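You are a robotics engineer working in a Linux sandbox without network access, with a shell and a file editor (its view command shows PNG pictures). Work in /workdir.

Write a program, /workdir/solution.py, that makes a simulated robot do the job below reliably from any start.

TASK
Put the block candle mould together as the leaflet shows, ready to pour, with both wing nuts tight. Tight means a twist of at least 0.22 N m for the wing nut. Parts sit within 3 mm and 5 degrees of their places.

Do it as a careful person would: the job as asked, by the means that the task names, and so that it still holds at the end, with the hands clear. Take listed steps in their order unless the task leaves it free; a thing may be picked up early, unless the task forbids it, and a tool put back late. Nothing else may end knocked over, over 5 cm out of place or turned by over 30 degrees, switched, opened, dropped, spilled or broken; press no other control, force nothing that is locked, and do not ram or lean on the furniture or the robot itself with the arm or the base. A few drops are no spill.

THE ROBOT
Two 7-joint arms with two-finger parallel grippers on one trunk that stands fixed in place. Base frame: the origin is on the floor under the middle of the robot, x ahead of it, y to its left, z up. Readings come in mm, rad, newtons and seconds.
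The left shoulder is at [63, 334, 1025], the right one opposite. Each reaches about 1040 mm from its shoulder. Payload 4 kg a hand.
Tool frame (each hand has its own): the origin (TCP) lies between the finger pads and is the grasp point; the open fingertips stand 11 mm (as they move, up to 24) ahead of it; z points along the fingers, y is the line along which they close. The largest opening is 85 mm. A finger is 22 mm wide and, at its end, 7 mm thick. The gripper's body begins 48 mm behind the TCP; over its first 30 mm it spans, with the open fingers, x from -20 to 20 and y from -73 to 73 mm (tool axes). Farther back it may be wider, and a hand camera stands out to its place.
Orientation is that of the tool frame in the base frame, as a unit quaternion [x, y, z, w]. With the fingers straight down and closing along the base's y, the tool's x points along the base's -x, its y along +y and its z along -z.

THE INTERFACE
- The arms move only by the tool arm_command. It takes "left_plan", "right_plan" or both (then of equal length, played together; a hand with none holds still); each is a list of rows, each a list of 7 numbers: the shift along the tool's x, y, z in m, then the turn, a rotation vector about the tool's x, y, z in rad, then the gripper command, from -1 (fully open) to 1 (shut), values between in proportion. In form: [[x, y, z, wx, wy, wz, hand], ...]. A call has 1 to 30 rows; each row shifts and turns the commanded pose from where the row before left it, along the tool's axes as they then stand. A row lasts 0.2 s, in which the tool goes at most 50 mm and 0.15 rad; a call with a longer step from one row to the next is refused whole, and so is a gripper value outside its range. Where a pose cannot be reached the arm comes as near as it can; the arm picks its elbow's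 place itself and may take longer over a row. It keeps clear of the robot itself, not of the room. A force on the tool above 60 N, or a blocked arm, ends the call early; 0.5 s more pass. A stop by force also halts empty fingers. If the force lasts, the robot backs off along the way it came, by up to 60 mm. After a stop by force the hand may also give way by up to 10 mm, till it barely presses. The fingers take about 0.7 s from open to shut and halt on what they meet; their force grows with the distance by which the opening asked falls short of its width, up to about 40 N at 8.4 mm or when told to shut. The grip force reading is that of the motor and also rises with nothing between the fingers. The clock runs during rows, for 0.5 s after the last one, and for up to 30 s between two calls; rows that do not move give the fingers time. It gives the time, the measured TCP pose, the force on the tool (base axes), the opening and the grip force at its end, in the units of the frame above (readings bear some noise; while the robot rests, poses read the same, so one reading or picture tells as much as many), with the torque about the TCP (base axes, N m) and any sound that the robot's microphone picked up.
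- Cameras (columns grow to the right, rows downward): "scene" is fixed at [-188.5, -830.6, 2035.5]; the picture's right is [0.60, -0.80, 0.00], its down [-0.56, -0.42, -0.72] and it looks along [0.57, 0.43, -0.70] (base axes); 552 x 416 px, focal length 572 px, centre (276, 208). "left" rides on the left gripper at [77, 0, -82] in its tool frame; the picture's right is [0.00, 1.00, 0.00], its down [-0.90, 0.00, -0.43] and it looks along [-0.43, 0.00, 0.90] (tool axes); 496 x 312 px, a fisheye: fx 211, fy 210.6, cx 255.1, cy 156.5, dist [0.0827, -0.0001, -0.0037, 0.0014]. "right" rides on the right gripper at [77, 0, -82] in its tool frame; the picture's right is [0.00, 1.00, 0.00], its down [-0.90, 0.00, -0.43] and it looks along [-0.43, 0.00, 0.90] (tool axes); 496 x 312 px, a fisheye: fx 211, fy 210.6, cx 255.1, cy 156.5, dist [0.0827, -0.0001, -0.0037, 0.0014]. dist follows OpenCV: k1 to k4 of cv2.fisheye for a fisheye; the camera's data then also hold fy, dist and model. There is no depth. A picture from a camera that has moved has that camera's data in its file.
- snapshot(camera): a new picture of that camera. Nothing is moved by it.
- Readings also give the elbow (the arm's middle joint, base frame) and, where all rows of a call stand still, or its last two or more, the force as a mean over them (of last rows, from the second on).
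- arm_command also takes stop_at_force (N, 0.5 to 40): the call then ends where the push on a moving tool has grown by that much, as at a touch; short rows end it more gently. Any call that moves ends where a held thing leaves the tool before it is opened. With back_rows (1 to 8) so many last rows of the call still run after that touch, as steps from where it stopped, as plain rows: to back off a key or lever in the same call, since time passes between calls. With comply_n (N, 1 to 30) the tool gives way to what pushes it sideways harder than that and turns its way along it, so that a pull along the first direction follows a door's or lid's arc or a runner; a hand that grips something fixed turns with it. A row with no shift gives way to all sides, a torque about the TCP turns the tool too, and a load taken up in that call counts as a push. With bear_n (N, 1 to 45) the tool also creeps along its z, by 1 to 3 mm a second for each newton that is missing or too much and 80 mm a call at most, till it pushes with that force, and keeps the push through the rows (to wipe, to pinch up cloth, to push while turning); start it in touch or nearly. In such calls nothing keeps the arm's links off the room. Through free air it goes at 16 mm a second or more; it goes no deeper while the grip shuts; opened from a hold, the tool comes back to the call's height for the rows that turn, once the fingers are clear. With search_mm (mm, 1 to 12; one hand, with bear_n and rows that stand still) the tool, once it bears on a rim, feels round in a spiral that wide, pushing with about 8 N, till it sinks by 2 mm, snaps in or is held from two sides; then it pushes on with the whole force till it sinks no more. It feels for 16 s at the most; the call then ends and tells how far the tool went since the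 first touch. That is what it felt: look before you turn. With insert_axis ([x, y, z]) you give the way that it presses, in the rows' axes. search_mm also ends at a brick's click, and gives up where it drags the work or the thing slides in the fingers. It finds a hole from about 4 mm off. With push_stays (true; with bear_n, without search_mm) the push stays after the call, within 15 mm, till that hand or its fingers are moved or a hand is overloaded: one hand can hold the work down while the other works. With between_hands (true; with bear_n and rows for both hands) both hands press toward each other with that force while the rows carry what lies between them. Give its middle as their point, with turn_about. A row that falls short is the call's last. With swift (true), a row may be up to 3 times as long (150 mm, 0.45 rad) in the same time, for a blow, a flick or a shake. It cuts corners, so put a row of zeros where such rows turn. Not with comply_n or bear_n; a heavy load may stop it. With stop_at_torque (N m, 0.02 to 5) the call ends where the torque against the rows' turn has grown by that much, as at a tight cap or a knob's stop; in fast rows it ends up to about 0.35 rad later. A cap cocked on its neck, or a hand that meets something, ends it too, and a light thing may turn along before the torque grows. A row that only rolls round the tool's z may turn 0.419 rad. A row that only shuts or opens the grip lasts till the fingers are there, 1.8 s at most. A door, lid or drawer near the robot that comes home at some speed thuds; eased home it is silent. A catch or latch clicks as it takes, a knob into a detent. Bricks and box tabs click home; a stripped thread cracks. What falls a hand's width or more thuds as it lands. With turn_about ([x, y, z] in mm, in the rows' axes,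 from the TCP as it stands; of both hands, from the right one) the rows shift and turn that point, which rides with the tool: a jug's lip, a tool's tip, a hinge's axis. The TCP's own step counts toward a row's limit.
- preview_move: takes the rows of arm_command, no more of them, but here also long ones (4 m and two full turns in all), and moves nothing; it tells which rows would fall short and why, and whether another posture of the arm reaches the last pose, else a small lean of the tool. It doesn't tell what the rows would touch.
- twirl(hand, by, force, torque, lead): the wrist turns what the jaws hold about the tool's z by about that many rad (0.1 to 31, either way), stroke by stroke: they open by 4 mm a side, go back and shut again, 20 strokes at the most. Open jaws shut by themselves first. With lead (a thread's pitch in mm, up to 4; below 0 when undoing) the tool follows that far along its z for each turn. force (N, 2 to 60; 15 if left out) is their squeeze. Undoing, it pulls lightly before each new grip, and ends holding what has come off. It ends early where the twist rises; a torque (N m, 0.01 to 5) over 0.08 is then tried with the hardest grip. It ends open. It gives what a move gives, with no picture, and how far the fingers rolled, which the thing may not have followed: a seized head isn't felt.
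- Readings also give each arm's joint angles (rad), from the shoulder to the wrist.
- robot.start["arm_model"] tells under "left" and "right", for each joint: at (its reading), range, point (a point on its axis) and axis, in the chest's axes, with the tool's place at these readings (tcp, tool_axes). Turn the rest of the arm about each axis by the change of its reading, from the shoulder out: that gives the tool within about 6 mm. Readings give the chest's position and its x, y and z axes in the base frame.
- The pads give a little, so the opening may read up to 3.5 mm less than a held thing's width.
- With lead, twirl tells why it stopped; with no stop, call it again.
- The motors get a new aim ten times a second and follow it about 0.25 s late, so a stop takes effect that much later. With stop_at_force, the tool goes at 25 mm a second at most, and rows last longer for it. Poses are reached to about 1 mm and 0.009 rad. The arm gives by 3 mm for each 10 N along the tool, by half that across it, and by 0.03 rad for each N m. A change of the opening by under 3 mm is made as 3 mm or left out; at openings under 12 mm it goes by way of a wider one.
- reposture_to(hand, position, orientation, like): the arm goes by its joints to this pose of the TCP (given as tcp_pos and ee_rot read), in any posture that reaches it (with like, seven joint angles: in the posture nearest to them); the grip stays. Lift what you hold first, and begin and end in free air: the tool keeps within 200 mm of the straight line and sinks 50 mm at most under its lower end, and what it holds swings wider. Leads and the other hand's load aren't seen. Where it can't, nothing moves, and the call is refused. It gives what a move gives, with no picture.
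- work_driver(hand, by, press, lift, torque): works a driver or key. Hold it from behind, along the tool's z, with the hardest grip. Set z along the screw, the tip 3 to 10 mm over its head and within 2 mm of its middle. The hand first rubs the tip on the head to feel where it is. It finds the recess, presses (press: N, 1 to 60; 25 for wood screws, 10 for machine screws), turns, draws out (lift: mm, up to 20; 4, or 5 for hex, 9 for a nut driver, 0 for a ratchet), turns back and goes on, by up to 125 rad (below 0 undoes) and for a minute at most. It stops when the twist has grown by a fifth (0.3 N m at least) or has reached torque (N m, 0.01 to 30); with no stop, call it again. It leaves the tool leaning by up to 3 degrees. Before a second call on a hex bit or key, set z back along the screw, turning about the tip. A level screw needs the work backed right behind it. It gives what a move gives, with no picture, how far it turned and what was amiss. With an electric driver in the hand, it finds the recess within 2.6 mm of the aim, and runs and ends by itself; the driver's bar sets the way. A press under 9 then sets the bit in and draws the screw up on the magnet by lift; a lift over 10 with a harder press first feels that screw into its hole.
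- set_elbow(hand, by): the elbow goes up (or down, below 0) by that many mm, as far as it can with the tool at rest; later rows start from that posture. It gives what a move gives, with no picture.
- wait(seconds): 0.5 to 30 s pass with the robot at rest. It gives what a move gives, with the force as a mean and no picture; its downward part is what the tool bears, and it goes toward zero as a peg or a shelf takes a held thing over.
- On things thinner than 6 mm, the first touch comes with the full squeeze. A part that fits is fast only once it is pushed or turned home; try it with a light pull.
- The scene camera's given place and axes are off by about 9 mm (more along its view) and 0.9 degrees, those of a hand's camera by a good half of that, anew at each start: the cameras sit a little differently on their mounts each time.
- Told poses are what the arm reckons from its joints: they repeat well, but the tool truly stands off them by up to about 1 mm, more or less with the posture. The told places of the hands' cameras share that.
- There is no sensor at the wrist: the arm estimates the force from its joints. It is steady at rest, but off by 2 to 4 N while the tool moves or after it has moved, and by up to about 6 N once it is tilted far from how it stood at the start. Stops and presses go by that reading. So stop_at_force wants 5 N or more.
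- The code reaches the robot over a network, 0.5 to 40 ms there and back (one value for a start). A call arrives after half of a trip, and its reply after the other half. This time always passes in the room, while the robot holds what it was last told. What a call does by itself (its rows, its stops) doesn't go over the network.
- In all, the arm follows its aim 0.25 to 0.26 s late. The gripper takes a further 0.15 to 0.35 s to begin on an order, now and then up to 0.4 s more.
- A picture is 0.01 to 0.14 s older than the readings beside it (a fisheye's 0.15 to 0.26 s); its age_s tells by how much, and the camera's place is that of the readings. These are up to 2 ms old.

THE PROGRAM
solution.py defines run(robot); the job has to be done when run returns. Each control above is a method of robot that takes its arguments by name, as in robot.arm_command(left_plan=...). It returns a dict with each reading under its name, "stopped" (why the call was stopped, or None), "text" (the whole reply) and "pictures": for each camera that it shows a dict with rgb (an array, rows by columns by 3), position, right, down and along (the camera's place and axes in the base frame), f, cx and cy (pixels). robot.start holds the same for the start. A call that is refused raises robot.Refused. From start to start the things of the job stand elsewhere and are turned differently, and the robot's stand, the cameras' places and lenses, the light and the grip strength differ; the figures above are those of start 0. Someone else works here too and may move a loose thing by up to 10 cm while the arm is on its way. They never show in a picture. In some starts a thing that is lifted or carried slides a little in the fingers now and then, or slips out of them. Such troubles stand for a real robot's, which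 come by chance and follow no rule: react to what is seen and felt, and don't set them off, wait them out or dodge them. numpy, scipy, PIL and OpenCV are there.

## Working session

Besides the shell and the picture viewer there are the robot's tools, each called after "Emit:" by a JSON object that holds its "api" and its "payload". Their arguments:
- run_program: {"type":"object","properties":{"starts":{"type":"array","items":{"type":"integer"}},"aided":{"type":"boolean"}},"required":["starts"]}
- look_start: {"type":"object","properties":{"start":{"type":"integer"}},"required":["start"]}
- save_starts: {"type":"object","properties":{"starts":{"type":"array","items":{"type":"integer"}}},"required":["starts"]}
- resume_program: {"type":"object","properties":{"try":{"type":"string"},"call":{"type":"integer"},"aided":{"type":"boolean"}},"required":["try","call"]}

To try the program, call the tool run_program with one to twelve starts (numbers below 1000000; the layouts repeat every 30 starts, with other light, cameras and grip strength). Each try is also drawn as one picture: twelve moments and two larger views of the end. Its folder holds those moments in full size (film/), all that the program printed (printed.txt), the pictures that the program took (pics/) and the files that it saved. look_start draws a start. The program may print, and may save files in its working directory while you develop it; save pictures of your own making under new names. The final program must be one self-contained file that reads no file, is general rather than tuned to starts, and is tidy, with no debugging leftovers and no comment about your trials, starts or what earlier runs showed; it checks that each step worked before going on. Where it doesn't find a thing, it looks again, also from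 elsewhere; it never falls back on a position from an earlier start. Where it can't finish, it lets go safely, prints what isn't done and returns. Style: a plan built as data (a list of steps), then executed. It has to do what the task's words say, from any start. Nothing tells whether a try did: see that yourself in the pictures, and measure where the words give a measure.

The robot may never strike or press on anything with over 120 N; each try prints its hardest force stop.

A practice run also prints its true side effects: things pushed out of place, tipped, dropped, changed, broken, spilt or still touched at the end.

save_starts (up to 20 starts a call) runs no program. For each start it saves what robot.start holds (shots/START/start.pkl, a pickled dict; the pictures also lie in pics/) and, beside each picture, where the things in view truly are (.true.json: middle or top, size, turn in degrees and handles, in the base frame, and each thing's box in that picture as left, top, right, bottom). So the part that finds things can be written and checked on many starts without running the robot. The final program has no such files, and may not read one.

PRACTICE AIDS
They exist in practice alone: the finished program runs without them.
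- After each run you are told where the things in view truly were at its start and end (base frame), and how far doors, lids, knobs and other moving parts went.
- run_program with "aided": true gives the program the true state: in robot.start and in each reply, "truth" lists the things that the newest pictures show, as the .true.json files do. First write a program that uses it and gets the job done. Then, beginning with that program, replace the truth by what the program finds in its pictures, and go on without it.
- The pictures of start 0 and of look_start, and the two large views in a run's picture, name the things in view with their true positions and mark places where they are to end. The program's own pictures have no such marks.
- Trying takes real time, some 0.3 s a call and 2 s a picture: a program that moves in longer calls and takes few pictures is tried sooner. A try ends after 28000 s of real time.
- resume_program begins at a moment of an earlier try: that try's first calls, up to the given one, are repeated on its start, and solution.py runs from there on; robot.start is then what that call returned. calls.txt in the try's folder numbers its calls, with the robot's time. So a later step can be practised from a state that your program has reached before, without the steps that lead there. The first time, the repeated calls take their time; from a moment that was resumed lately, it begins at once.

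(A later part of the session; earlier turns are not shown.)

```bash
cd /workdir && cat src/c_vision.py
```

```text
# ------------------------------------------------------------------------ vision

CAMERA = frame(77, 0, -82) @ twist([0, 0, 0, 0, -25.5, 0]) @ frame(yaw=90)
CAMERA_PLAY = (6, 6, 6, 0.6, 0.6, 0.6)
ARM_PLAY = 0.35
UPRIGHT = (10, 10, 0, 0, 0, 10)
NUDGES = twist([(x, y, 0, 0, 0, turn) for x, y, turn in product(range(-3, 4), range(-3, 4), range(-6, 7, 2))])
CONFIRMED = 0.42     # least share of a part's edges that must show where its model has them


def fingertip(opening):
    """How far the fingertips stand ahead of the TCP."""
    return np.sqrt(57.5 ** 2 - (opening / 2 - 5.7) ** 2) - 33


def finger_boxes(opening):
    half, tip = opening / 2, fingertip(opening)
    rows = ((11, half, half + 7, tip - 38, tip), (11, half + 7, half + 13.5, tip - 44, tip - 6),
            (19.5, half + 1, half + 33, tip - 50, tip - 44), (19.5, half - 5, half + 33, tip - 57, tip - 50),
            (19.5, 0.55 * half + 3, half + 38, -58, tip - 57), (19.5, 0, 22, -58, -49), (19.5, 0, 71, -92, -58))
    return np.array([box(-x, x, k * y0, k * y1, z0, z1) for x, y0, y1, z0, z1 in rows for k in (1, -1)])


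@dataclass(eq=False)
class Part:
    name: str
    shape: Shape
    grips: tuple = ()
    levels: tuple = (0,)                   # heights over the table at which it may stand
    pose: Optional[np.ndarray] = None      # in the base frame; in the tool frame while it is held
    held: bool = False
    lift: float = 5                        # how far it must go straight up when it is taken
    soft: bool = False

    def __post_init__(self):
        self.free_shape = self.shape

    def gripped(self, grip):
        """Its shape in a grip: a soft part shrinks along the line on which the fingers close."""
        if not self.soft:
            return self.shape
        axis = int(grip.yaws[0] == 0)
        scale = np.ones(6)
        scale[axis] = grip.width / np.ptp(self.shape.solids[..., axis])
        return replace(self.shape, edges=self.shape.edges * scale, solids=self.shape.solids * scale[:3])


class View:
    """A picture of the hand camera, with the tool's pose and opening when it was taken."""

    def __init__(self, picture, tool, opening):
        self.lens = {key: picture[key] for key in ("f", "fy", "cx", "cy", "dist")}
        self.image = np.asarray(picture["rgb"], np.float32)
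        self.tool, self.fingers = tool, finger_boxes(opening)
        smooth = cv2.GaussianBlur(self.image, (0, 0), 0.7)
        across, down = (cv2.Sobel(smooth, -1, k, 1 - k, scale=1 / 8) for k in (1, 0))
        self.slopes = np.dstack([(across * across).sum(2), 2 * (across * down).sum(2), (down * down).sum(2)])

    def project(self, points):
        """Pixels of points that are given in the camera's frame."""
        lens, radius = self.lens, np.hypot(points[..., 0], points[..., 1]) + 1e-9
        angle = np.arctan2(radius, points[..., 2]).clip(0, 1.5)
        bent = angle * np.polyval([*lens["dist"][::-1], 1], angle * angle) / radius
        return np.stack([lens["cx"] + lens["f"] * bent * points[..., 0],
                         lens["cy"] + lens["fy"] * bent * points[..., 1]], -1)

    def covers(self, pixels):
        middle = np.array([self.lens["cx"], self.lens["cy"]])
        return ((pixels > 3) & (pixels < np.array(self.image.shape[1::-1]) - 4)).all(-1) & (
            np.linalg.norm(pixels - middle, axis=-1) < 1.05 * self.lens["f"])

    def normals(self, points, directions):
        along = self.project(points + 0.1 * directions) - self.project(points)
        length = np.linalg.norm(along, axis=-1, keepdims=True) + 1e-12
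        return along[..., ::-1] * (-1, 1) / length, length[..., 0] * 10

    def nearest_edges(self, pixels, normals, span):
        """Offset along each normal to the likeliest edge within span pixels, and its strength."""
        steps = np.arange(-span - 1, span + 1.01, 0.25)
        probes = pixels[:, None] + steps[:, None] * normals[:, None]
        profile = sum(sample(self.image, probes + k * normals[:, None, ::-1] * (-1, 1), cv2.INTER_CUBIC)
                      for k in (-1, 0, 1)) / 3
        slope, steps = np.linalg.norm(profile[:, 4:] - profile[:, :-4], axis=2), steps[3:-3]
        before, here, after = slope[:, :-2], slope[:, 1:-1], slope[:, 2:]
        merit = np.sqrt(here) * (here >= before) * (here >= after) * np.exp(-(steps / span) ** 2)
        best = np.arange(len(pixels)), merit.argmax(1)
        bend = np.minimum(before[best] - 2 * here[best] + after[best], -1e-6)
        offset = steps[best[1]] + np.clip(0.125 * (before[best] - after[best]) / bend, -0.2, 0.2)
        return offset, here[best] * (merit[best] > 0)


def sample(image, pixels, mode=cv2.INTER_LINEAR):
    return cv2.remap(image, pixels.astype(np.float32), None, mode, borderMode=cv2.BORDER_REPLICATE)


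class Vision:
    """Finds parts in views, and learns how the camera truly sits on the hand."""

    def __init__(self, parts):
        self.parts, self.mount = parts, CAMERA

    def standing(self, but=None):
        return [part for part in self.parts if part is not but and part.pose is not None and not part.held]

    def room(self, points, but=None):
        """Least distance from some points to the parts that stand about."""
        return min((distance(apply(np.linalg.inv(part.pose), points), part.shape.solids)
                    for part in self.standing(but)), default=np.inf)

    def from_camera(self, view, part, pose):
        return np.linalg.inv(self.mount if part.held else view.tool @ self.mount) @ pose

    def pixels(self, view, part, pose, points):
        return view.project(apply(self.from_camera(view, part, pose), points[:, :3]))

    def in_sight(self, view, part, pose, points):
        """Which of a part's points are hidden by neither the fingers nor any part."""
        seen = self.from_camera(view, part, pose)
        points = apply(seen, points[:, :3])
        clear = view.covers(view.project(points))
        screens = [(np.linalg.inv(self.mount), view.fingers), (seen, part.shape.solids)]
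        screens += [(self.from_camera(view, other, other.pose), other.shape.solids)
                    for other in self.parts if other is not part and other.pose is not None]
        for place, solids in screens:
            back = np.linalg.inv(place)
            clear[clear] = ~screened(apply(back, points[clear]), back[:3, 3], solids)
        return clear

    def visible_edges(self, view, part, pose):
        """Points on the edges that show in a view, with the edges' normals in the picture."""
        seen = self.from_camera(view, part, pose)
        edges = part.shape.outline(np.linalg.inv(seen)[:3, 3])
        normals, stretch = view.normals(apply(seen, edges[:, :3]), edges[:, 3:] @ seen[:3, :3].T)
        keep = self.in_sight(view, part, pose, edges) & (stretch > 0.15)
        return edges[keep, :3], normals[keep]

    def painted(self, view, part):
        """How strongly each pixel has the part's colour.  Brass is told from other yellow things by their places."""
        colour = part.shape.paint(*view.image.transpose(2, 0, 1)).clip(0)
        for other in self.standing(part):
            if other.shape.paint is part.shape.paint is yellow:
                rim = np.vstack([other.shape.outside[:, :3] - (0, 0, depth) for depth in (0, 14)])
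                cv2.fillConvexPoly(colour, cv2.convexHull(np.int32(self.pixels(view, other, other.pose, rim))), 0)
        return colour

    def plan_map(self, part, views, grid, height):
        """The part's colour as the views show it on a level plane; a view counts most where it looks straight down."""
        points = np.dstack([grid, np.full(grid.shape[:2], height)])
        total, weights = 0, 0
        for view in views:
            camera = view.tool @ self.mount
            seen = apply(np.linalg.inv(camera), points)
            pixels = view.project(seen)
            weight = view.covers(pixels) * ((camera[2, 3] - height) / np.linalg.norm(seen, axis=2)) ** 4
            total, weights = total + weight * sample(self.painted(view, part), pixels), weights + weight
        return np.float32(total / np.where(weights > 0.01, weights, np.nan))

    def guesses(self, part, views, area, level, count=6):
        """Free upright poses within an area (x0, x1, y0, y1) at which the part's colour pattern shows best."""
        shape, cell = part.shape, part.shape.cell
        marks = np.vstack([shape.inside, shape.outside])[:, :3]
        signs = np.r_[[1 / len(shape.inside)] * len(shape.inside), [-1 / len(shape.outside)] * len(shape.outside)]
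        radius = np.hypot(*marks.T[:2]).max()
        rim, apart = int(radius / cell) + 2, int(max(5, radius / cell / 6))
        rows, columns = int((area[1] - area[0]) / cell), int((area[3] - area[2]) / cell)
        grid = (np.dstack(np.mgrid[-rim:rows + rim, -rim:columns + rim]) * cell + (area[0], area[2]))
        heights = np.round(marks[:, 2] / 4) * 4
        maps = {z: self.plan_map(part, views, grid, TABLE + level + z) for z in set(heights)}
        best, best_yaw = np.full((rows, columns), -1, np.float32), np.zeros((rows, columns))
        for yaw in np.arange(0, shape.period, min(8, np.degrees(1.5 * cell / radius))):
            score = np.zeros_like(best)
            shifts = np.round(apply(frame(yaw=yaw), marks)[:, :2] / cell).astype(int) + rim
            for (i, j), z, sign in zip(shifts, heights, signs):
                score = cv2.scaleAdd(maps[z][i:i + rows, j:j + columns], sign, score)
            best_yaw[score > best] = yaw
            best = np.fmax(best, score)
        found = []
        while len(found) < count and best.max() > 0.7 * shape.contrast:
            i, j = np.unravel_index(best.argmax(), best.shape)
            pose = frame(area[0] + i * cell, area[2] + j * cell, TABLE + level, best_yaw[i, j])
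            best[max(i - apart, 0):i + apart + 1, max(j - apart, 0):j + apart + 1] = -1
            if self.room(apply(pose, shape.solids.mean(1)), but=part) > 0:
                found.append(pose)
        return found

    def sweep(self, part, views, pose, poses):
        """Of some poses near one, that which puts the part's edges on those in the pictures."""
        total = np.zeros(len(poses))
        for view in views:
            points, normals = self.visible_edges(view, part, pose)
            if len(points):
                slopes = sample(view.slopes, self.pixels(view, part, poses, points))
                x, y = normals.T
                strength = np.sqrt((slopes * np.stack([x * x, x * y, y * y], 1)).sum(2).clip(0))
                total += (strength / (strength + 12)).sum(1)
        return poses[total.argmax()] if total.any() else pose

    def fit(self, part, views, pose, play, spans=(2.5, 1.5, 1.5), prior=None, pivot=np.eye(4), calibrate=False):
        """Least-squares fit of the part's edges.  play tells how far the part may be expected to
        have shifted and turned from the prior, at the pivot.  To calibrate, the camera's mount is fitted too."""
        prior = pose if prior is None else prior
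        spread = np.r_[play, np.multiply(CAMERA_PLAY, calibrate), [ARM_PLAY * (len(views) > 1)] * 3 * len(views)]
        stiffness = 1 / np.maximum(spread, 1e-4) ** 2
        for span in spans:
            rows = [self.misfits(part, view, pose, span, pivot, k, len(views)) for k, view in enumerate(views)]
            slopes, errors, trust = (np.concatenate(column) for column in zip(*rows))
            drift = np.r_[difference(prior @ pivot, pose @ pivot), difference(CAMERA, self.mount) * calibrate,
                          np.zeros(3 * len(views))]
            step = np.zeros(len(spread))
            for _ in range(8):
                weight = 4 * trust / (1 + ((errors - slopes @ step) / (0.25 * span)) ** 2)
                step = np.linalg.solve(slopes.T @ (weight[:, None] * slopes) + np.diag(stiffness),
                                       slopes.T @ (weight * errors) - stiffness * drift)
            pose = pose @ pivot @ twist(step[:6]) @ np.linalg.inv(pivot)
            if calibrate:
                self.mount = self.mount @ twist(step[6:12])
        return pose

    def misfits(self, part, view, pose, span, pivot=np.eye(4), index=0, count=1):
        """For each edge point: how its pixel moves with the unknowns, how far off it is, and its weight."""
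        points, normals = self.visible_edges(view, part, pose)
        slopes = np.zeros((len(points), 12 + 3 * count))
        if not len(points):
            return slopes, np.zeros(0), np.zeros(0)
        seen = self.from_camera(view, part, pose)
        placed = apply(seen, points)
        pixels = view.project(placed)
        errors, strength = view.nearest_edges(pixels, normals, span)
        pull = np.stack([((view.project(placed + 0.01 * e) - pixels) * normals).sum(1) * 100 for e in np.eye(3)], 1)
        own, lever = pull @ (seen @ pivot)[:3, :3], apply(np.linalg.inv(pivot), points)
        slopes[:, :12] = np.hstack([own, np.radians(np.cross(lever, own)), -pull, np.radians(np.cross(pull, placed))])
        slopes[:, 12 + 3 * index:15 + 3 * index] = pull
        return slopes, errors, np.clip((strength - 4) / 20, 0, 1)

    def hits(self, part, views, pose):
        """For each visible edge point, how well the pictures confirm it."""
        rows = [self.misfits(part, view, pose, 1.5) for view in views]
        return np.concatenate([(np.abs(errors) < 0.8) * np.minimum(2 * trust, 1) for _, errors, trust in rows])

    def match(self, part, views, pose):
        """Share of the part's visible edges that the pictures confirm; 0 if too few are visible."""
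        hits = self.hits(part, views, pose)
        return hits.mean() if len(hits) >= 12 else 0.0

    def colour(self, part, views, pose):
        """Mean paint on the part less that beside it, as a multiple of the least that is expected."""
        means = []
        for marks in (part.shape.inside, part.shape.outside):
            values = []
            for view in views:
                pixels = self.pixels(view, part, pose, marks)
                values.extend(sample(self.painted(view, part), pixels[None])[0][view.covers(pixels)])
            means.append(np.mean(values) if values else 0.0)
        return (means[0] - means[1]) / part.shape.contrast

    def refined(self, part, views, pose):
        """An upright pose made exact in the two views that are nearest to it, and how sure it is (0 if not at all)."""
        views = sorted(views, key=lambda view: np.hypot(*(view.tool @ self.mount - pose)[:2, 3]))[:2]
        pose = self.fit(part, views, self.sweep(part, views, pose, pose @ NUDGES), UPRIGHT)
        match, colour = self.match(part, views, pose), self.colour(part, views, pose)
        return pose, match * colour * (match > CONFIRMED and colour > 0.7)

    def find(self, part, views, area):
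        """Set the pose of a part that stands upright within an area, and tell whether it was found."""
        poses = [pose for level in part.levels for pose in self.guesses(part, views, area, level)]
        poses += [] if part.pose is None else [part.pose]
        pose, merit = max((self.refined(part, views, pose) for pose in poses), key=lambda pair: pair[1],
                          default=(None, 0))
        if merit and part.shape.period == 360:
            part.pose = max(pose, pose @ frame(yaw=180), key=lambda either: self.match(part, views, either))
        elif merit:
            turn = heading(pose) - (-90 if part.pose is None else heading(part.pose))
            part.pose = pose @ frame(yaw=wrapped(turn, part.shape.period) - turn)
        return merit > 0
```

```bash
cd /workdir && cat src/d_arm.py src/e_grips.py
```

```text
# --------------------------------------------------------------------------- arm

OPEN = 85.0
SHOULDER = np.array([60.0, -330.0, 1025.0])
WRIST = 309.5        # from the wrist to the TCP
REACH = 724.0        # from the shoulder to the wrist, a little short of a straight arm
SWING = 115.0        # how far the camera's side may be turned from facing away from the shoulder
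CRUISE = 155.0       # height over the table at which the hand and its load pass over the parts
ELBOW_UP = [0, 0.5, 0, 1, 0, 1.6, 0]
HAND = skin([box(-57, -33, -23, 23, -123, -82), box(36, 75, -15, 15, -127, -101), box(61, 104, -25, 25, -119, -80),
             box(-38, 38, -38, 38, -131, -100), box(-48, 73, -48, 48, -220, -128)], 9)


def hand_points(opening):
    fingers = finger_boxes(opening)
    return np.vstack([skin(fingers[:4], 4), skin(fingers[4:], 8), HAND])


def bearing(pose):
    """Direction from the shoulder to a pose."""
    return np.degrees(np.arctan2(*(pose[:3, 3] - SHOULDER)[1::-1]))


def tool_yaw(tool):
    return np.degrees(np.arctan2(tool[0, 1], -tool[1, 1]))


def within_reach(tool):
    """The pose, drawn level towards the shoulder as far as the arm's length demands."""
    x, y, z = (tool @ (0, 0, -WRIST, 1))[:3] - SHOULDER
    excess = max(0, 1 - np.sqrt(max(REACH ** 2 - z ** 2, 0)) / np.hypot(x, y))
    return frame(-excess * x, -excess * y) @ tool


def reachable(tool):
    return np.allclose(within_reach(tool), tool) and abs(wrapped(tool_yaw(tool) - bearing(tool))) <= SWING


def ascent(tool, points, cruise=CRUISE):
    """Poses that take the tool up until some points of its own are all at the cruising height."""
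    rise = max(TABLE + cruise - apply(tool, points)[:, 2].min(), 0)
    return [tool] + [within_reach(raised(tool, height)) for height in np.linspace(0, rise, int(rise / 12) + 2)[1:]]


def crossing(start, end):
    """Poses from one to another that never turn the camera's side to the robot."""
    turn = tool_yaw(end) - tool_yaw(start)
    rest = difference(frame(yaw=turn) @ start, end)[3:]
    poses = []
    for share in np.linspace(0, 1, int(max(offset(start, end) / 40, abs(turn) / 8)) + 2)[1:]:
        pose = frame(yaw=share * turn) @ start @ twist([0, 0, 0, *share * rest])
        pose[:3, 3] = start[:3, 3] + share * (end - start)[:3, 3]
        poses.append(within_reach(pose))
    return poses


class Arm:
    """One arm: its latest readings, and its moves."""

    def __init__(self, robot, side):
        self.robot, self.side, self.opening, self.loaded = robot, side, OPEN, False
        self.read(robot.start)

    def read(self, reply):
        self.tool = frame(*reply[f"{self.side}_tcp_pos"])
        self.tool[:3, :3] = Rotation.from_quat(reply[f"{self.side}_ee_rot"]).as_matrix()
        self.width, self.torque = reply[f"{self.side}_grip_width"], reply[f"{self.side}_ft_torque"][2]

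    def play(self, steps, **limits):
        """Run steps of the tool; tell whether one of the given limits ended them."""
        rows = [[*np.divide(step[:3], 1000).tolist(), *np.radians(step[3:]).tolist(), float(1 - 2 * self.opening / OPEN)]
                for step in steps]
        for first in range(0, len(rows), 30):
            reply = self.robot.arm_command(**{f"{self.side}_plan": rows[first:first + 30]}, **limits)
            self.read(reply)
            if reply["stopped"]:
                if "left the tool" in reply["stopped"]:
                    raise Slipped("the part slipped out of the fingers")
                if not limits:
                    raise Blocked(reply["stopped"])
                return True
        return False

    def move(self, *poses, stride=35, turn=8, **limits):
        """Go through some poses, by at most stride mm and turn degrees a row."""
        steps = []
        for start, end in zip((self.tool, *poses), poses):
            whole = difference(start, end)
            count = int(max(np.linalg.norm(whole[:3]) / stride, np.linalg.norm(whole[3:]) / turn)) + 1
            marks = start @ twist(np.linspace(0, 1, count + 1)[:, None] * whole)
            steps += [difference(a, b) for a, b in zip(marks, marks[1:])]
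        try:
            return self.play(steps, **limits)
        except Slipped:
            if self.loaded:
                raise
        # The fingers have only left something that they pressed on.
        nearest = np.argmin([offset(self.tool, pose) for pose in poses])
        return self.move(*poses[nearest:], stride=stride, turn=turn, **limits)

    def settle(self, goal, tolerance=0.3):
        """Go to a pose nearby, and take out what the arm falls short of it."""
        self.move(goal, stride=10)
        for _ in range(5):
            error = difference(self.tool, goal)
            if np.hypot(*(goal - self.tool)[:2, 3]) < tolerance and np.linalg.norm(error[3:]) < tolerance:
                break
            if offset(self.tool, goal) > 5:
                raise Blocked("the arm can't reach the part's place")
            self.play([0.7 * error, np.zeros(6)])

    def grip(self, opening):
        opening = float(np.clip(opening, 0, OPEN))
        if opening != self.opening:
            self.opening = opening
            self.play([np.zeros(6)])

    def rest(self):
        self.read(self.robot.wait(seconds=0.5))

    def reposture(self, goal):
        """Go by the joints to a pose in free air, with the elbow high."""
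        self.read(self.robot.reposture_to(hand=self.side, position=goal[:3, 3].tolist(), like=ELBOW_UP,
                                          orientation=Rotation.from_matrix(goal[:3, :3]).as_quat().tolist()))

    def unfold(self, x, y):
        self.move(raised(self.tool, max(TABLE + 300 - self.tool[2, 3], 0)))
        self.reposture(frame(x, y, TABLE + 300) @ pointing(0, 0))

    def look(self):
        self.rest()
        return View(self.robot.snapshot(camera=self.side)["pictures"][self.side], self.tool, self.width)


# ------------------------------------------------------------------------- grips

@dataclass(frozen=True)
class Grip:
    """Two faces of a part on which the fingers can close."""
    width: float             # between the faces, when they are gripped
    low: float               # how low the fingertips go ...
    top: float               # ... and where the faces end, over the part's foot
    leans: tuple             # how far the hand may lean, the best first
    yaws: tuple = (0,)       # where it may lean to; the fingers close across that
    at: tuple = (0, 0)       # the middle between the faces
    spare: float = 14        # how much wider the fingers open to take the part ...
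    slack: float = 5         # ... and to let it go
    squeeze: float = 11      # how much narrower they are told to shut

    def tool(self, yaw, lean):
        """The tool's pose in the part's frame that centres the pads on the faces."""
        depth, slope = self.top - self.low, np.tan(np.radians(lean)) + 1e-9
        back = (min(22 * np.cos(np.radians(lean)), depth / slope) - depth * slope) / 2
        return frame(*self.at, self.low, yaw) @ frame(-back) @ pointing(0, lean) @ frame(11, 0, -fingertip(self.width))


@dataclass(frozen=True)
class Seat:
    """Where a part belongs on the mould."""
    places: tuple            # poses on the base; it may take any that is free
    lead: float              # how high over its place it first meets anything
    period: float = 180      # the turn after which it sits just as well
    aside: float = 0         # it comes down this far out along its x, clear of its twin
    short: float = 0         # it is let go this far over its place ...
    snug: float = 4          # ... or up to this much higher, if it sticks ...
    finish: Optional[Callable] = None      # ... and this takes it the rest of the way
    feel: float = 1.0        # spacing of the spots at which to feel for the way in
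    landmark: bool = False   # its colour marks the mould from then on


@dataclass
class Hold:
    """A way to take a part and put it somewhere."""
    part: Part
    grip: Grip
    turn: float              # under which of its symmetries the part is taken
    tool: np.ndarray         # in the frame of the part so turned
    place: Optional[np.ndarray] = None     # in the frame of the mould's base
    cost: float = 0


def turns(period):
    return np.arange(0, 360, max(period, 30))


def cramp(vision, hold, pose, spare, lift):
    """How short of room the hand is on its way down to a hold on the part at some pose, and up again."""
    part, tool = hold.part, pose @ hold.tool
    if not (reachable(tool) and reachable(raised(tool, lift))):
        return np.inf
    hand = hand_points(hold.grip.width + spare)
    load = apply(np.linalg.inv(hold.tool), skin(part.shape.solids, 8)) if lift else hand[:1]
    elsewhere = part if offset(pose, part.pose) > 1 else None
    room = np.inf
    for step in ascent(tool, np.vstack([hand, load])):
        room = min(room, vision.room(apply(step, hand), but=elsewhere))
        if np.hypot(*(step - tool)[:2, 3]) > 0.5:
            room = min(room, vision.room(apply(step, load), but=part) - 3)
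        if room < 2:
            return np.inf
    return 1.5 * max(0, 7 - room)


def awkwardness(tool):
    return abs(wrapped(tool_yaw(tool) - bearing(tool))) / 45


def holds(part):
    """All the ways to take a part where it stands."""
    for rank, grip in enumerate(part.grips):
        for turn, yaw, (order, lean) in product(turns(part.shape.period), grip.yaws, enumerate(grip.leans)):
            hold = Hold(part, grip, turn, grip.tool(yaw, lean), cost=4 * rank + order + (yaw % 30 > 0) * 3)
            tool = part.pose @ frame(yaw=turn) @ hold.tool
            if reachable(tool):
                yield replace(hold, cost=hold.cost + awkwardness(tool))


def best_hold(vision, parts, base, places, lead, short=0):
    """The easiest way, with room at both ends, to take one of the parts to one of the places; None if there is none."""
    options = [replace(hold, place=place, cost=hold.cost + awkwardness(base @ place @ hold.tool))
               for part in parts for hold in holds(part) for place in places]
    best = None
    for hold in sorted(options, key=lambda option: option.cost):
        if best and hold.cost >= best.cost:
            break
        hold.cost += cramp(vision, hold, raised(base @ hold.place, short), hold.grip.slack, lead - short + 5)
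        if hold.cost < np.inf:
            hold.cost += cramp(vision, hold, hold.part.pose @ frame(yaw=hold.turn), hold.grip.spare, hold.part.lift)
        if hold.cost < (best.cost if best else np.inf):
            best = hold
    return best


def ring_grips(x, y, height, **options):
    leans = (40, 35, 45, 30, 50, 25, 20, 10, 0)
    return Grip(x, 1.5, height, leans, (90,), (0, -7), **options), Grip(y, 1.5, height, leans, **options)


def kit():
    """The parts, in the order in which they are looked for."""
    leans = (25, 30, 35, 40, 20, 45, 10, 0)
    pinches = [Grip(2.8, 79, 90, leans, (yaw, yaw + 180), at, spare=12, slack=10)
               for yaw, at in ((90, (21.6, 0)), (0, (10, 16.6)), (0, (10, -16.6)))]
    rods = [Grip(12, low, low + 14, (45, 50, 40, 55), tuple(range(0, 360, 15)), (x, 0), spare=10, slack=10)
            for low in (36, 58) for x in (-ROD, ROD)]
    hub = Grip(14, 1.5, 10, (35, 30, 40, 25, 45, 20, 10, 0), (0, -12, 12), slack=8)
    return [
        Part("base", base_shape(), rods, lift=0),
        Part("leaflet", leaflet_shape()),
        Part("seal", seal_shape(), ring_grips(54.5, 45, 11.6, spare=21, slack=13, squeeze=0), soft=True),
        Part("wide band", band_shape(30.8, 25.8, blue), ring_grips(61.6, 51.6, 14)),
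        Part("narrow band", band_shape(27.8, 22.8, yellow), ring_grips(55.6, 45.6, 14)),
        *(Part("half", half_shape(), pinches) for _ in range(2)),
        Part("bridge", bridge_shape(), [Grip(24, 3, 10, (0, 10, 20), (0, 180), slack=8)], (16,), lift=20),
        Part("funnel", funnel_shape(), [Grip(44.5, 54, 67, (20, 25, 30, 10, 35))], (30,), lift=20),
        Part("pin", pin_shape(), [Grip(11, 100, 112.5, (25, 30, 20, 35))], (12,), lift=38),
        *(Part("nut", nut_shape(), [hub], (8,), lift=20) for _ in range(2)),
    ]
```

```bash
cd /workdir && cat src/f_job.py
```

```text
# --------------------------------------------------------------------------- job

WORKSPACE = (490, 870, -640, 310)
NUT_REACH = 634.0    # level distance from the shoulder up to which an upright hand can turn a nut
NUT_TORQUE = 0.45    # N m
ATTEMPTS = 5
FEEL = np.array([(0, 0)] + [(radius * np.cos(angle), radius * np.sin(angle))
                            for radius, count in ((1, 6), (2, 10)) for angle in np.arange(count) * 2 * np.pi / count])
# How a held part may have moved between the pads: poses to try, play in the fit, and the credit given to it.
SLIDES = [(twist([[0] * 6]), (1, 0.7, 0.5, 0.03, 0.03, 0.1), 1.0),
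          (twist([(x, 0, z, 0, 0, 0) for x, z in product(np.arange(-5, 3.1, 0.5), np.arange(-1, 5.1, 0.5))]),
           (1.5, 0.7, 1.5, 0.03, 0.3, 0.1), 0.85),
          (twist([(x, 0, z, 0, turn, 0) for x, z, turn in product(range(-8, 9), range(-4, 9), range(-16, 17, 2))]),
           (3, 0.7, 2, 0.3, 3, 0.5), 0.65)]


def around(pose, radius=140):
    x, y = pose[:2, 3]
    return x - radius, x + radius, y - radius, y + radius


class Job:
    """What is known of the parts, and the things that the right hand does with them."""

    def __init__(self, robot):
        self.arm, self.left_arm = Arm(robot, "right"), Arm(robot, "left")
        self.vision = Vision(kit())
        self.base = self.vision.parts[0]
        self.filled = []                       # places that are taken
        self.origin = None                     # where the held part came from

    # ---- moving

    def load(self):
        return next((part for part in self.vision.parts if part.held), None)

    def body(self):
        """Points on the hand and on what it holds, in the tool frame."""
        part = self.load()
        carried = [apply(part.pose, skin(part.shape.solids, 8))] if part else []
        return np.vstack([hand_points(self.arm.opening), *carried])

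    def way_up(self, tool):
        tops = [apply(part.pose, part.shape.solids[:, 1])[:, 2].max() for part in self.vision.standing() if part.grips]
        return ascent(tool, self.body(), max([CRUISE] + [top - TABLE + 15 for top in tops]))

    def rise(self):
        self.arm.move(*self.way_up(self.arm.tool)[1:])

    def travel(self, goal):
        """Go up, and across to the cruising height over a pose."""
        up, top = self.way_up(self.arm.tool), self.way_up(goal)[-1]
        self.arm.move(*up[1:], *crossing(up[-1], top), stride=45, turn=8.5)
        if offset(self.arm.tool, top) > 5 or np.linalg.norm(difference(self.arm.tool, top)[3:]) > 3:
            self.arm.reposture(top)

    def descend(self, goal):
        """Come down to a pose, and tell whether the way was free."""
        way = [pose for pose in self.way_up(goal)[:0:-1] if pose[2, 3] < self.arm.tool[2, 3] + 1]
        return not self.arm.move(*way, goal, stride=12, stop_at_force=10)

    # ---- looking

    def view_from(self, x, y, height=245, yaw=0, lean=25):
        self.travel(frame(x, y, TABLE + height) @ pointing(yaw, lean))
        return self.arm.look()

    def overview(self):
        return [self.view_from(525, y) for y in (-510, -350, -190, -30, 130)]

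    def locate(self, part, views=()):
        """Find a part near where it was; failing that look from other places, and then all over the table."""
        if part.pose is not None:
            if views and self.vision.find(part, views, around(part.pose)):
                return
            x, y = part.pose[:2, 3]
            views = [self.view_from(min(x, 700) - back, y + aside) for back, aside in ((40, 0), (90, 70), (90, -70))]
            if self.vision.find(part, views, around(part.pose)):
                return
        elif self.vision.find(part, views, WORKSPACE):
            return
        views = self.overview()
        if not self.vision.find(part, views, WORKSPACE):
            views = [self.view_from(600, y, height=215, lean=35) for y in range(200, -600, -130)]
            if not self.vision.find(part, views, WORKSPACE):
                raise Trouble(f"the {part.name} can't be found")

    def update(self, target):
        """Look at a part and those round it, and tell whether any of them has been moved."""
        views, before = [self.arm.look()], {part: part.pose for part in self.vision.standing()}
        for part in before:
            near = np.hypot(*(part.pose - target.pose)[:2, 3]) < 200
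            if part is not target and near and self.vision.in_sight(views[0], part, part.pose, part.shape.inside).mean() > 0.6:
                if not self.vision.refined(part, views, part.pose)[1]:
                    self.vision.find(part, views, around(part.pose))
        self.locate(target, views)
        return any(offset(part.pose, pose) > 5 or abs(wrapped(heading(part.pose) - heading(pose))) > 6
                   for part, pose in before.items())

    def update_from_above(self, part):
        x, y = part.pose[:2, 3]
        self.arm.grip(OPEN)
        self.travel(frame(min(x, 700) - 40, y, TABLE + 245) @ pointing(0, 25))
        return self.update(part)

    def survey(self):
        """Find the base, learn from it how the camera sits on the hand, and then find the other parts."""
        vision, base = self.vision, self.base
        for _ in range(3):
            wide = self.overview()
            self.locate(base, wide)
            x, y = base.pose[:2, 3]
            close = [self.view_from(*(frame(x, y, 0, yaw) @ (-back, 0, 0, 1))[:2], height, yaw, lean)
                     for yaw, lean, height, back in ((70, 15, 180, 10), (35, 40, 185, 30), (0, 25, 220, 0),
                                                     (-35, 40, 185, 30), (-70, 15, 180, 10))]
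            vision.mount = CAMERA
            base.pose = vision.fit(base, close, base.pose, UPRIGHT, (8, 6, 4, 3, 2), calibrate=True)
            base.pose = vision.fit(base, close + wide, base.pose, UPRIGHT, (3, 2, 1.5, 1.5), calibrate=True)
            if min(vision.match(base, [view], base.pose) for view in close + wide[2:3]) > CONFIRMED:
                break
        else:
            raise Trouble("the pictures of the base don't agree")
        for part in vision.parts[1:]:
            self.locate(part, wide)

    def sight_load(self, view):
        """Measure how the held part lies in the fingers."""
        vision, part = self.vision, self.load()
        pads = np.linalg.inv(part.pose) @ frame(z=fingertip(self.arm.width) - 8)
        options = []
        for moves, play, credit in SLIDES:
            pose = vision.sweep(part, [view], part.pose, part.pose @ pads @ moves @ np.linalg.inv(pads))
            pose = vision.fit(part, [view], pose, play, pivot=pads)
            options.append((credit * max((vision.hits(part, [view], pose) - 1 / 3).sum(), 0), pose))
        pose = max(options, key=lambda option: option[0])[1]
        if vision.match(part, [view], pose) < CONFIRMED:
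            raise Slipped(f"the {part.name} isn't in the fingers")
        part.pose = pose

    def sight_base(self, view):
        """Make the pose of the mould exact, and tell whether it was still in its place."""
        vision, base = self.vision, self.base
        pose = vision.fit(base, [view], vision.sweep(base, [view], base.pose, base.pose @ NUDGES),
                          (1.5, 1.5, 0, 0, 0, 1), prior=base.pose)
        if vision.match(base, [view], pose) > CONFIRMED:
            base.pose = pose
            return True
        self.locate(base, [view])
        return False

    # ---- taking and leaving

    def take(self, hold):
        """Close the fingers on a part; False if things have moved, so that it has to be planned anew."""
        part, grip, arm = hold.part, hold.grip, self.arm
        part.pose = part.pose @ frame(yaw=hold.turn * (part is not self.base))
        arm.grip(OPEN)
        self.travel(part.pose @ hold.tool)
        if self.update(part):
            return False
        self.travel(part.pose @ hold.tool)
        arm.grip(grip.width + grip.spare)
        if self.descend(within_reach(raised(part.pose @ hold.tool, 28))):
            view = arm.look()
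            pose = self.vision.fit(part, [view], part.pose, (2, 2, 0, 0, 0, 2 * (part.shape.period != ROUND)))
            if self.vision.match(part, [view], pose) > CONFIRMED:
                part.pose, goal = pose, pose @ hold.tool
                arm.settle(raised(goal, grip.top - grip.low + 4), tolerance=0.6)
                arm.move(goal, stride=4, stop_at_force=8)
                if offset(arm.tool, goal) < 2.5:
                    arm.grip(max(grip.width - grip.squeeze, 0))
                    if abs(arm.width - grip.width) < 3.5:
                        return True
                    arm.grip(grip.width + grip.spare)
        self.rise()
        return False

    def lift(self, hold):
        part = hold.part
        self.origin = part.pose
        part.pose, part.held, self.arm.loaded = np.linalg.inv(self.arm.tool) @ part.pose, True, True
        part.shape = part.gripped(hold.grip)

    def release(self, opening):
        part = self.load()
        part.pose, part.shape = self.arm.tool @ part.pose, part.free_shape
        part.held = self.arm.loaded = False
        self.arm.grip(opening)
        return part

    def set_down(self, pose, opening):
        """Stand the held part at a pose, and let go of it there."""
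        part = self.load()
        self.travel(pose @ np.linalg.inv(part.pose))
        self.sight_load(self.arm.look())
        goal = pose @ np.linalg.inv(part.pose)
        if self.descend(raised(goal, 6)):
            self.arm.move(raised(goal, -1), stride=2, stop_at_force=6)
        self.release(opening).pose = pose
        self.rise()

    def make_room(self, parts, places, lead):
        """Move a part that can't go to the mould from where it stands to a free spot from which it can."""
        x, y = self.base.pose[:2, 3]
        spots = sorted(product(range(545, 700, 30), range(-150, 200, 30)),
                       key=lambda spot: np.hypot(spot[0] - 580, spot[1] - y - 180))
        for part, spot, yaw in product(parts, spots, (0, 90, 180, 270)):
            pose, there = frame(*spot, TABLE, heading(self.base.pose) + yaw), part.pose
            if self.vision.room(apply(pose, skin(part.shape.solids, 8)), but=part) < 20:
                continue
            hold = best_hold(self.vision, [part], np.eye(4), [pose], 0)
            part.pose = pose
            onward = hold and best_hold(self.vision, [part], self.base.pose, places, lead)
            part.pose = there
            if onward:
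                if self.take(hold):
                    self.lift(hold)
                    self.set_down(pose, hold.grip.width + hold.grip.spare)
                return
        raise Trouble(f"there is no room to take the {parts[0].name}")

    # ---- fitting

    def aim(self, hold, seat):
        """Bring the held part to just over its place, correcting the way by what the camera shows."""
        part = hold.part

        def hover():
            return raised(self.base.pose @ hold.place @ frame(seat.aside) @ np.linalg.inv(part.pose), seat.lead + 4)

        self.travel(hover())
        view = self.arm.look()
        self.sight_load(view)
        if not self.sight_base(view):
            return False
        self.travel(hover())
        if not self.descend(hover()):
            return False
        for _ in range(3):
            view = self.arm.look()
            self.sight_load(view)
            if not self.sight_base(view):
                return False
            error = difference(self.arm.tool, hover())
            if np.linalg.norm(error[:3]) < 2 and np.linalg.norm(error[3:]) < 1.5:
                return True
            self.arm.settle(hover())
        return False

    def lower(self, hold, seat, spots):
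        """Lower the held part into its place, trying some spots round it if it is stopped short."""
        arm, place = self.arm, self.base.pose @ hold.place
        goal, height = place @ np.linalg.inv(hold.part.pose), seat.lead + 2
        if seat.aside:
            arm.move(raised(place @ frame(seat.aside) @ np.linalg.inv(hold.part.pose), height), stride=4)
        for spot in spots:
            shifted = frame(*spot * seat.feel) @ goal
            arm.settle(raised(shifted, height))
            try:
                arm.move(raised(shifted, seat.short - 1.5), stride=2, stop_at_force=6)
            except Slipped:
                return True      # it is left on its way in; the check that follows tells whether it sits
            gap = (arm.tool - goal)[2, 3]
            if gap < seat.short + seat.snug:
                return True
            height = gap + 3
            arm.move(raised(arm.tool, 3))
        return False

    def insert(self, hold, seat):
        """Put the held part in its place and let go of it."""
        for spots in (FEEL[:1], FEEL[:7], FEEL[:1], FEEL, FEEL):
            if self.aim(hold, seat) and self.lower(hold, seat, spots):
                self.release(hold.grip.width + hold.grip.slack)
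                self.rise()
                return
            self.rise()
        raise Trouble(f"the {hold.part.name} doesn't go into its place")

    def inspect(self, part, place):
        """Look at a part that has been put on the mould, and tell whether it is at this place on the base."""
        vision, base = self.vision, self.base
        self.arm.grip(OPEN)
        x, y = (base.pose @ place)[:2, 3]
        views = [self.view_from(x - 10, y + side, 180, -0.75 * side, 25) for side in (-40, 40)]
        part.pose = base.pose @ place
        base.pose = vision.fit(base, views, base.pose, (1.5, 1.5, 0, 0, 0, 1))
        pose = base.pose @ place
        if part.name == "nut":
            pose = vision.sweep(part, views, pose, pose @ twist([(0, 0, 0, 0, 0, turn) for turn in range(-90, 90, 4)]))
        part.pose = vision.fit(part, views, pose, (1, 1, 0.5, 0, 0, 2 * (part.shape.period != ROUND)))
        return vision.match(part, views, part.pose) > CONFIRMED + 0.1 and offset(part.pose, pose) < 3

    def bring(self, parts, places, seat):
        """Take one of the parts to one of the places and leave it there; return the hold by which that went."""
        for _ in range(3 * ATTEMPTS):
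            try:
                hold = best_hold(self.vision, parts, self.base.pose, places, seat.lead, seat.short)
                if hold is None:
                    if not any([self.update_from_above(part) for part in parts]):
                        self.make_room(parts, places, seat.lead)
                elif self.take(hold):
                    self.lift(hold)
                    self.insert(hold, seat)
                    return hold
            except Slipped:
                self.recover()
        raise Trouble(f"the {parts[0].name} can't be brought to its place")

    def put(self, name, seat):
        """Put a part of this name in a free place of its seat, and from then on treat it as a piece of the mould."""
        parts = [part for part in self.vision.parts if part.name == name]
        free = [place for place in seat.places if not any(np.allclose(place, taken) for taken in self.filled)]
        for _ in range(ATTEMPTS):
            hold = self.bring(parts, [place @ frame(yaw=turn) for place in free for turn in turns(seat.period)], seat)
            if (not seat.finish or seat.finish(self, hold)) and self.inspect(hold.part, hold.place):
                self.filled.append(min(free, key=lambda place: np.abs(place - hold.place).sum()))
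                found = frame(*hold.place[:3, 3], heading(hold.part.pose) - heading(self.base.pose))
                self.base.shape = self.base.shape.joined(hold.part.shape, found if name == "nut" else hold.place, seat.landmark)
                self.vision.parts.remove(hold.part)
                return
            self.locate(hold.part)
        raise Trouble(f"the {name} doesn't stay in its place")

    def recover(self):
        """Find a part again that has slipped out of the fingers."""
        part = self.load()
        if part:
            x, y = self.release(self.arm.width + 20).pose[:2, 3]
            part.pose = frame(x, y, TABLE, heading(part.pose))
            self.rise()
            self.arm.grip(OPEN)
            self.locate(part)

    def press(self, goal, opening):
        """Push down with the fingertips till the tool is at a pose, and tell whether it got there."""
        arm = self.arm
        for _ in range(3):
            arm.grip(opening)
            self.travel(goal)
            if self.descend(raised(goal, 18)):
                arm.settle(raised(goal, 18))
                for depth in (3, 4, 6, 8, 10, 12):
                    if arm.move(raised(goal, -depth), stride=2, stop_at_force=40) or (arm.tool - goal)[2, 3] < 0:
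                        break
            gap = (arm.tool - goal)[2, 3]
            arm.move(raised(arm.tool, 10), stride=3)
            self.rise()
            if -4 < gap < 1.8:
                return True
        return False

    def press_seal(self, hold):
        """Push the seal home with a fingertip on each of two opposite corners, so that it stays level."""
        place, pusher = self.base.pose @ hold.place, Grip(64, 12, 13, (0,), (50, 130, 230, 310))
        best = min((Hold(hold.part, pusher, 0, pusher.tool(yaw, 0)) for yaw in pusher.yaws),
                   key=lambda option: awkwardness(place @ option.tool) + cramp(self.vision, option, place, 0, 0))
        return self.press(place @ best.tool, pusher.width)

    def press_half(self, hold):
        """Push a half home with shut fingers on the wall by which it was held."""
        return self.press(raised(self.base.pose @ hold.place @ hold.tool, hold.grip.top - hold.grip.low), 0)

    def tighten(self, hold):
        """Run a nut down its stud by half turns of the upright hand, till it is tight."""
        arm, nut = self.arm, hold.part
        if not self.inspect(nut, raised(hold.place, 6)):
            return False
        hub = frame(*(self.base.pose @ hold.place)[:3, 3]) @ Grip(14, 2, 10, ()).tool(0, 0)
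        axis, first, last = frame(*hub[:3, 3]), bearing(hub) + 90, bearing(hub) - 90
        yaw, height = last + 10 + (heading(nut.pose) - last - 10) % 180, 6.0

        def at(yaw, height):
            return raised(axis, height) @ pointing(yaw, 0)

        arm.grip(44)
        self.travel(at(yaw, height))
        if not self.descend(at(yaw, height + 16)):
            raise Blocked("something is in the way over the nut")
        arm.settle(at(yaw, height + 16))
        arm.move(at(yaw, height), stride=4, stop_at_force=8)
        stops = 0
        for _ in range(24):
            arm.settle(at(yaw, height), tolerance=0.6)
            arm.grip(0)
            if abs(arm.width - 14) > 3:
                raise Trouble("the nut isn't between the fingers")
            turn = yaw - last
            count = int(turn / (11 if height < 1.6 else 22)) + 1
            stopped = arm.play([[0, 0, turn / 360 / count, 0, 0, turn / count]] * count, stop_at_torque=NUT_TORQUE)
            reached = last + (tool_yaw(arm.tool) - last + 45) % 360 - 45
            height, stops = max(height - (yaw - reached) / 360, 0), (stops + 1) * stopped
            arm.grip(44)
            if stops == 2:
                self.rise()
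                return True
            yaw = reached + 180 * (reached < last + 40)
            arm.play([[0, 0, 0, 0, 0, (reached - yaw) / 8]] * 8)
        raise Trouble("the nut doesn't get tight")

    def draw_near(self):
        """Slide the base nearer by a rod if that is too far away to turn a nut on."""
        base = self.base
        for _ in range(2 * ATTEMPTS):
            rods = {x: (base.pose @ (x, 0, 0, 1))[:2] - SHOULDER[:2] for x in (-ROD, ROD)}
            x, way = max(rods.items(), key=lambda rod: np.hypot(*rod[1]))
            excess = np.hypot(*way) - NUT_REACH
            if excess < 0:
                return
            options = [replace(hold, cost=hold.cost + cramp(self.vision, hold, base.pose, hold.grip.spare, 0))
                       for hold in holds(base) if hold.grip.at[0] == x and not hold.turn]
            hold = min(options, key=lambda option: option.cost, default=None)
            if hold is None or hold.cost == np.inf:
                break
            if self.take(hold):
                pull = frame(*-way * min(excess + 3, 25) / np.hypot(*way))
                self.arm.move(pull @ self.arm.tool, stride=3, stop_at_force=35)
                self.arm.grip(hold.grip.width + hold.grip.slack)
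                self.rise()
                self.arm.grip(OPEN)
                self.locate(base)
        raise Trouble("the base stands too far away")

    def get_ready(self):
        self.left_arm.unfold(330, 400)
        self.arm.unfold(450, -330)

    def withdraw(self):
        """Put back what is held, and take the hand away from the parts."""
        if self.load():
            self.set_down(self.origin, self.arm.width + 12)
        elif self.arm.opening < self.arm.width:
            self.arm.grip(self.arm.width + 12)
        self.travel(frame(450, -330, TABLE + 300) @ pointing(0, 0))


# -------------------------------------------------------------------------- plan

HALF = Seat((frame(z=20), frame(z=20, yaw=180)), lead=12, period=360, aside=4, snug=6, finish=Job.press_half, feel=0.9)
NUT = Seat((frame(-ROD, z=120), frame(ROD, z=120)), lead=13, period=ROUND, short=6, finish=Job.tighten, feel=0.8)

PLAN = [
    ("unfold the arms", Job.get_ready),
    ("find the parts", Job.survey),
    ("put the seal over the boss", Job.put, "seal",
     Seat((frame(z=16),), lead=17, short=17.5, finish=Job.press_seal, landmark=True)),
    ("stand the first half in the seal", Job.put, "half", HALF),
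    ("stand the second half in the seal", Job.put, "half", HALF),
    ("slide the wide band on", Job.put, "wide band", Seat((frame(z=48),), lead=34, landmark=True)),
    ("slide the narrow band on", Job.put, "narrow band", Seat((frame(z=82),), lead=28, landmark=True)),
    ("have the studs within reach", Job.draw_near),
    ("lay the bridge on the studs", Job.put, "bridge", Seat((frame(z=110),), lead=23, period=360, feel=0.9)),
    ("screw the first wing nut tight", Job.put, "nut", NUT),
    ("screw the second wing nut tight", Job.put, "nut", NUT),
    ("push the wick pin in", Job.put, "pin", Seat((frame(z=23),), lead=97, period=ROUND, feel=1.5)),
    ("set the funnel in", Job.put, "funnel", Seat((frame(POUR, z=106),), lead=14, period=ROUND, feel=2)),
]


def run(robot):
    job = Job(robot)
    for index, (_, action, *arguments) in enumerate(PLAN):
        try:
            action(job, *arguments)
        except (Trouble, robot.Refused) as trouble:
            print(f"Stopped, as {trouble}. Not done:", "; ".join(step[0] for step in PLAN[index:]))
            break
    else:
        print("The mould is ready to pour.")
    try:
        job.withdraw()
    except (Trouble, robot.Refused) as trouble:
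        print(f"The hand is not clear, as {trouble}.")
```

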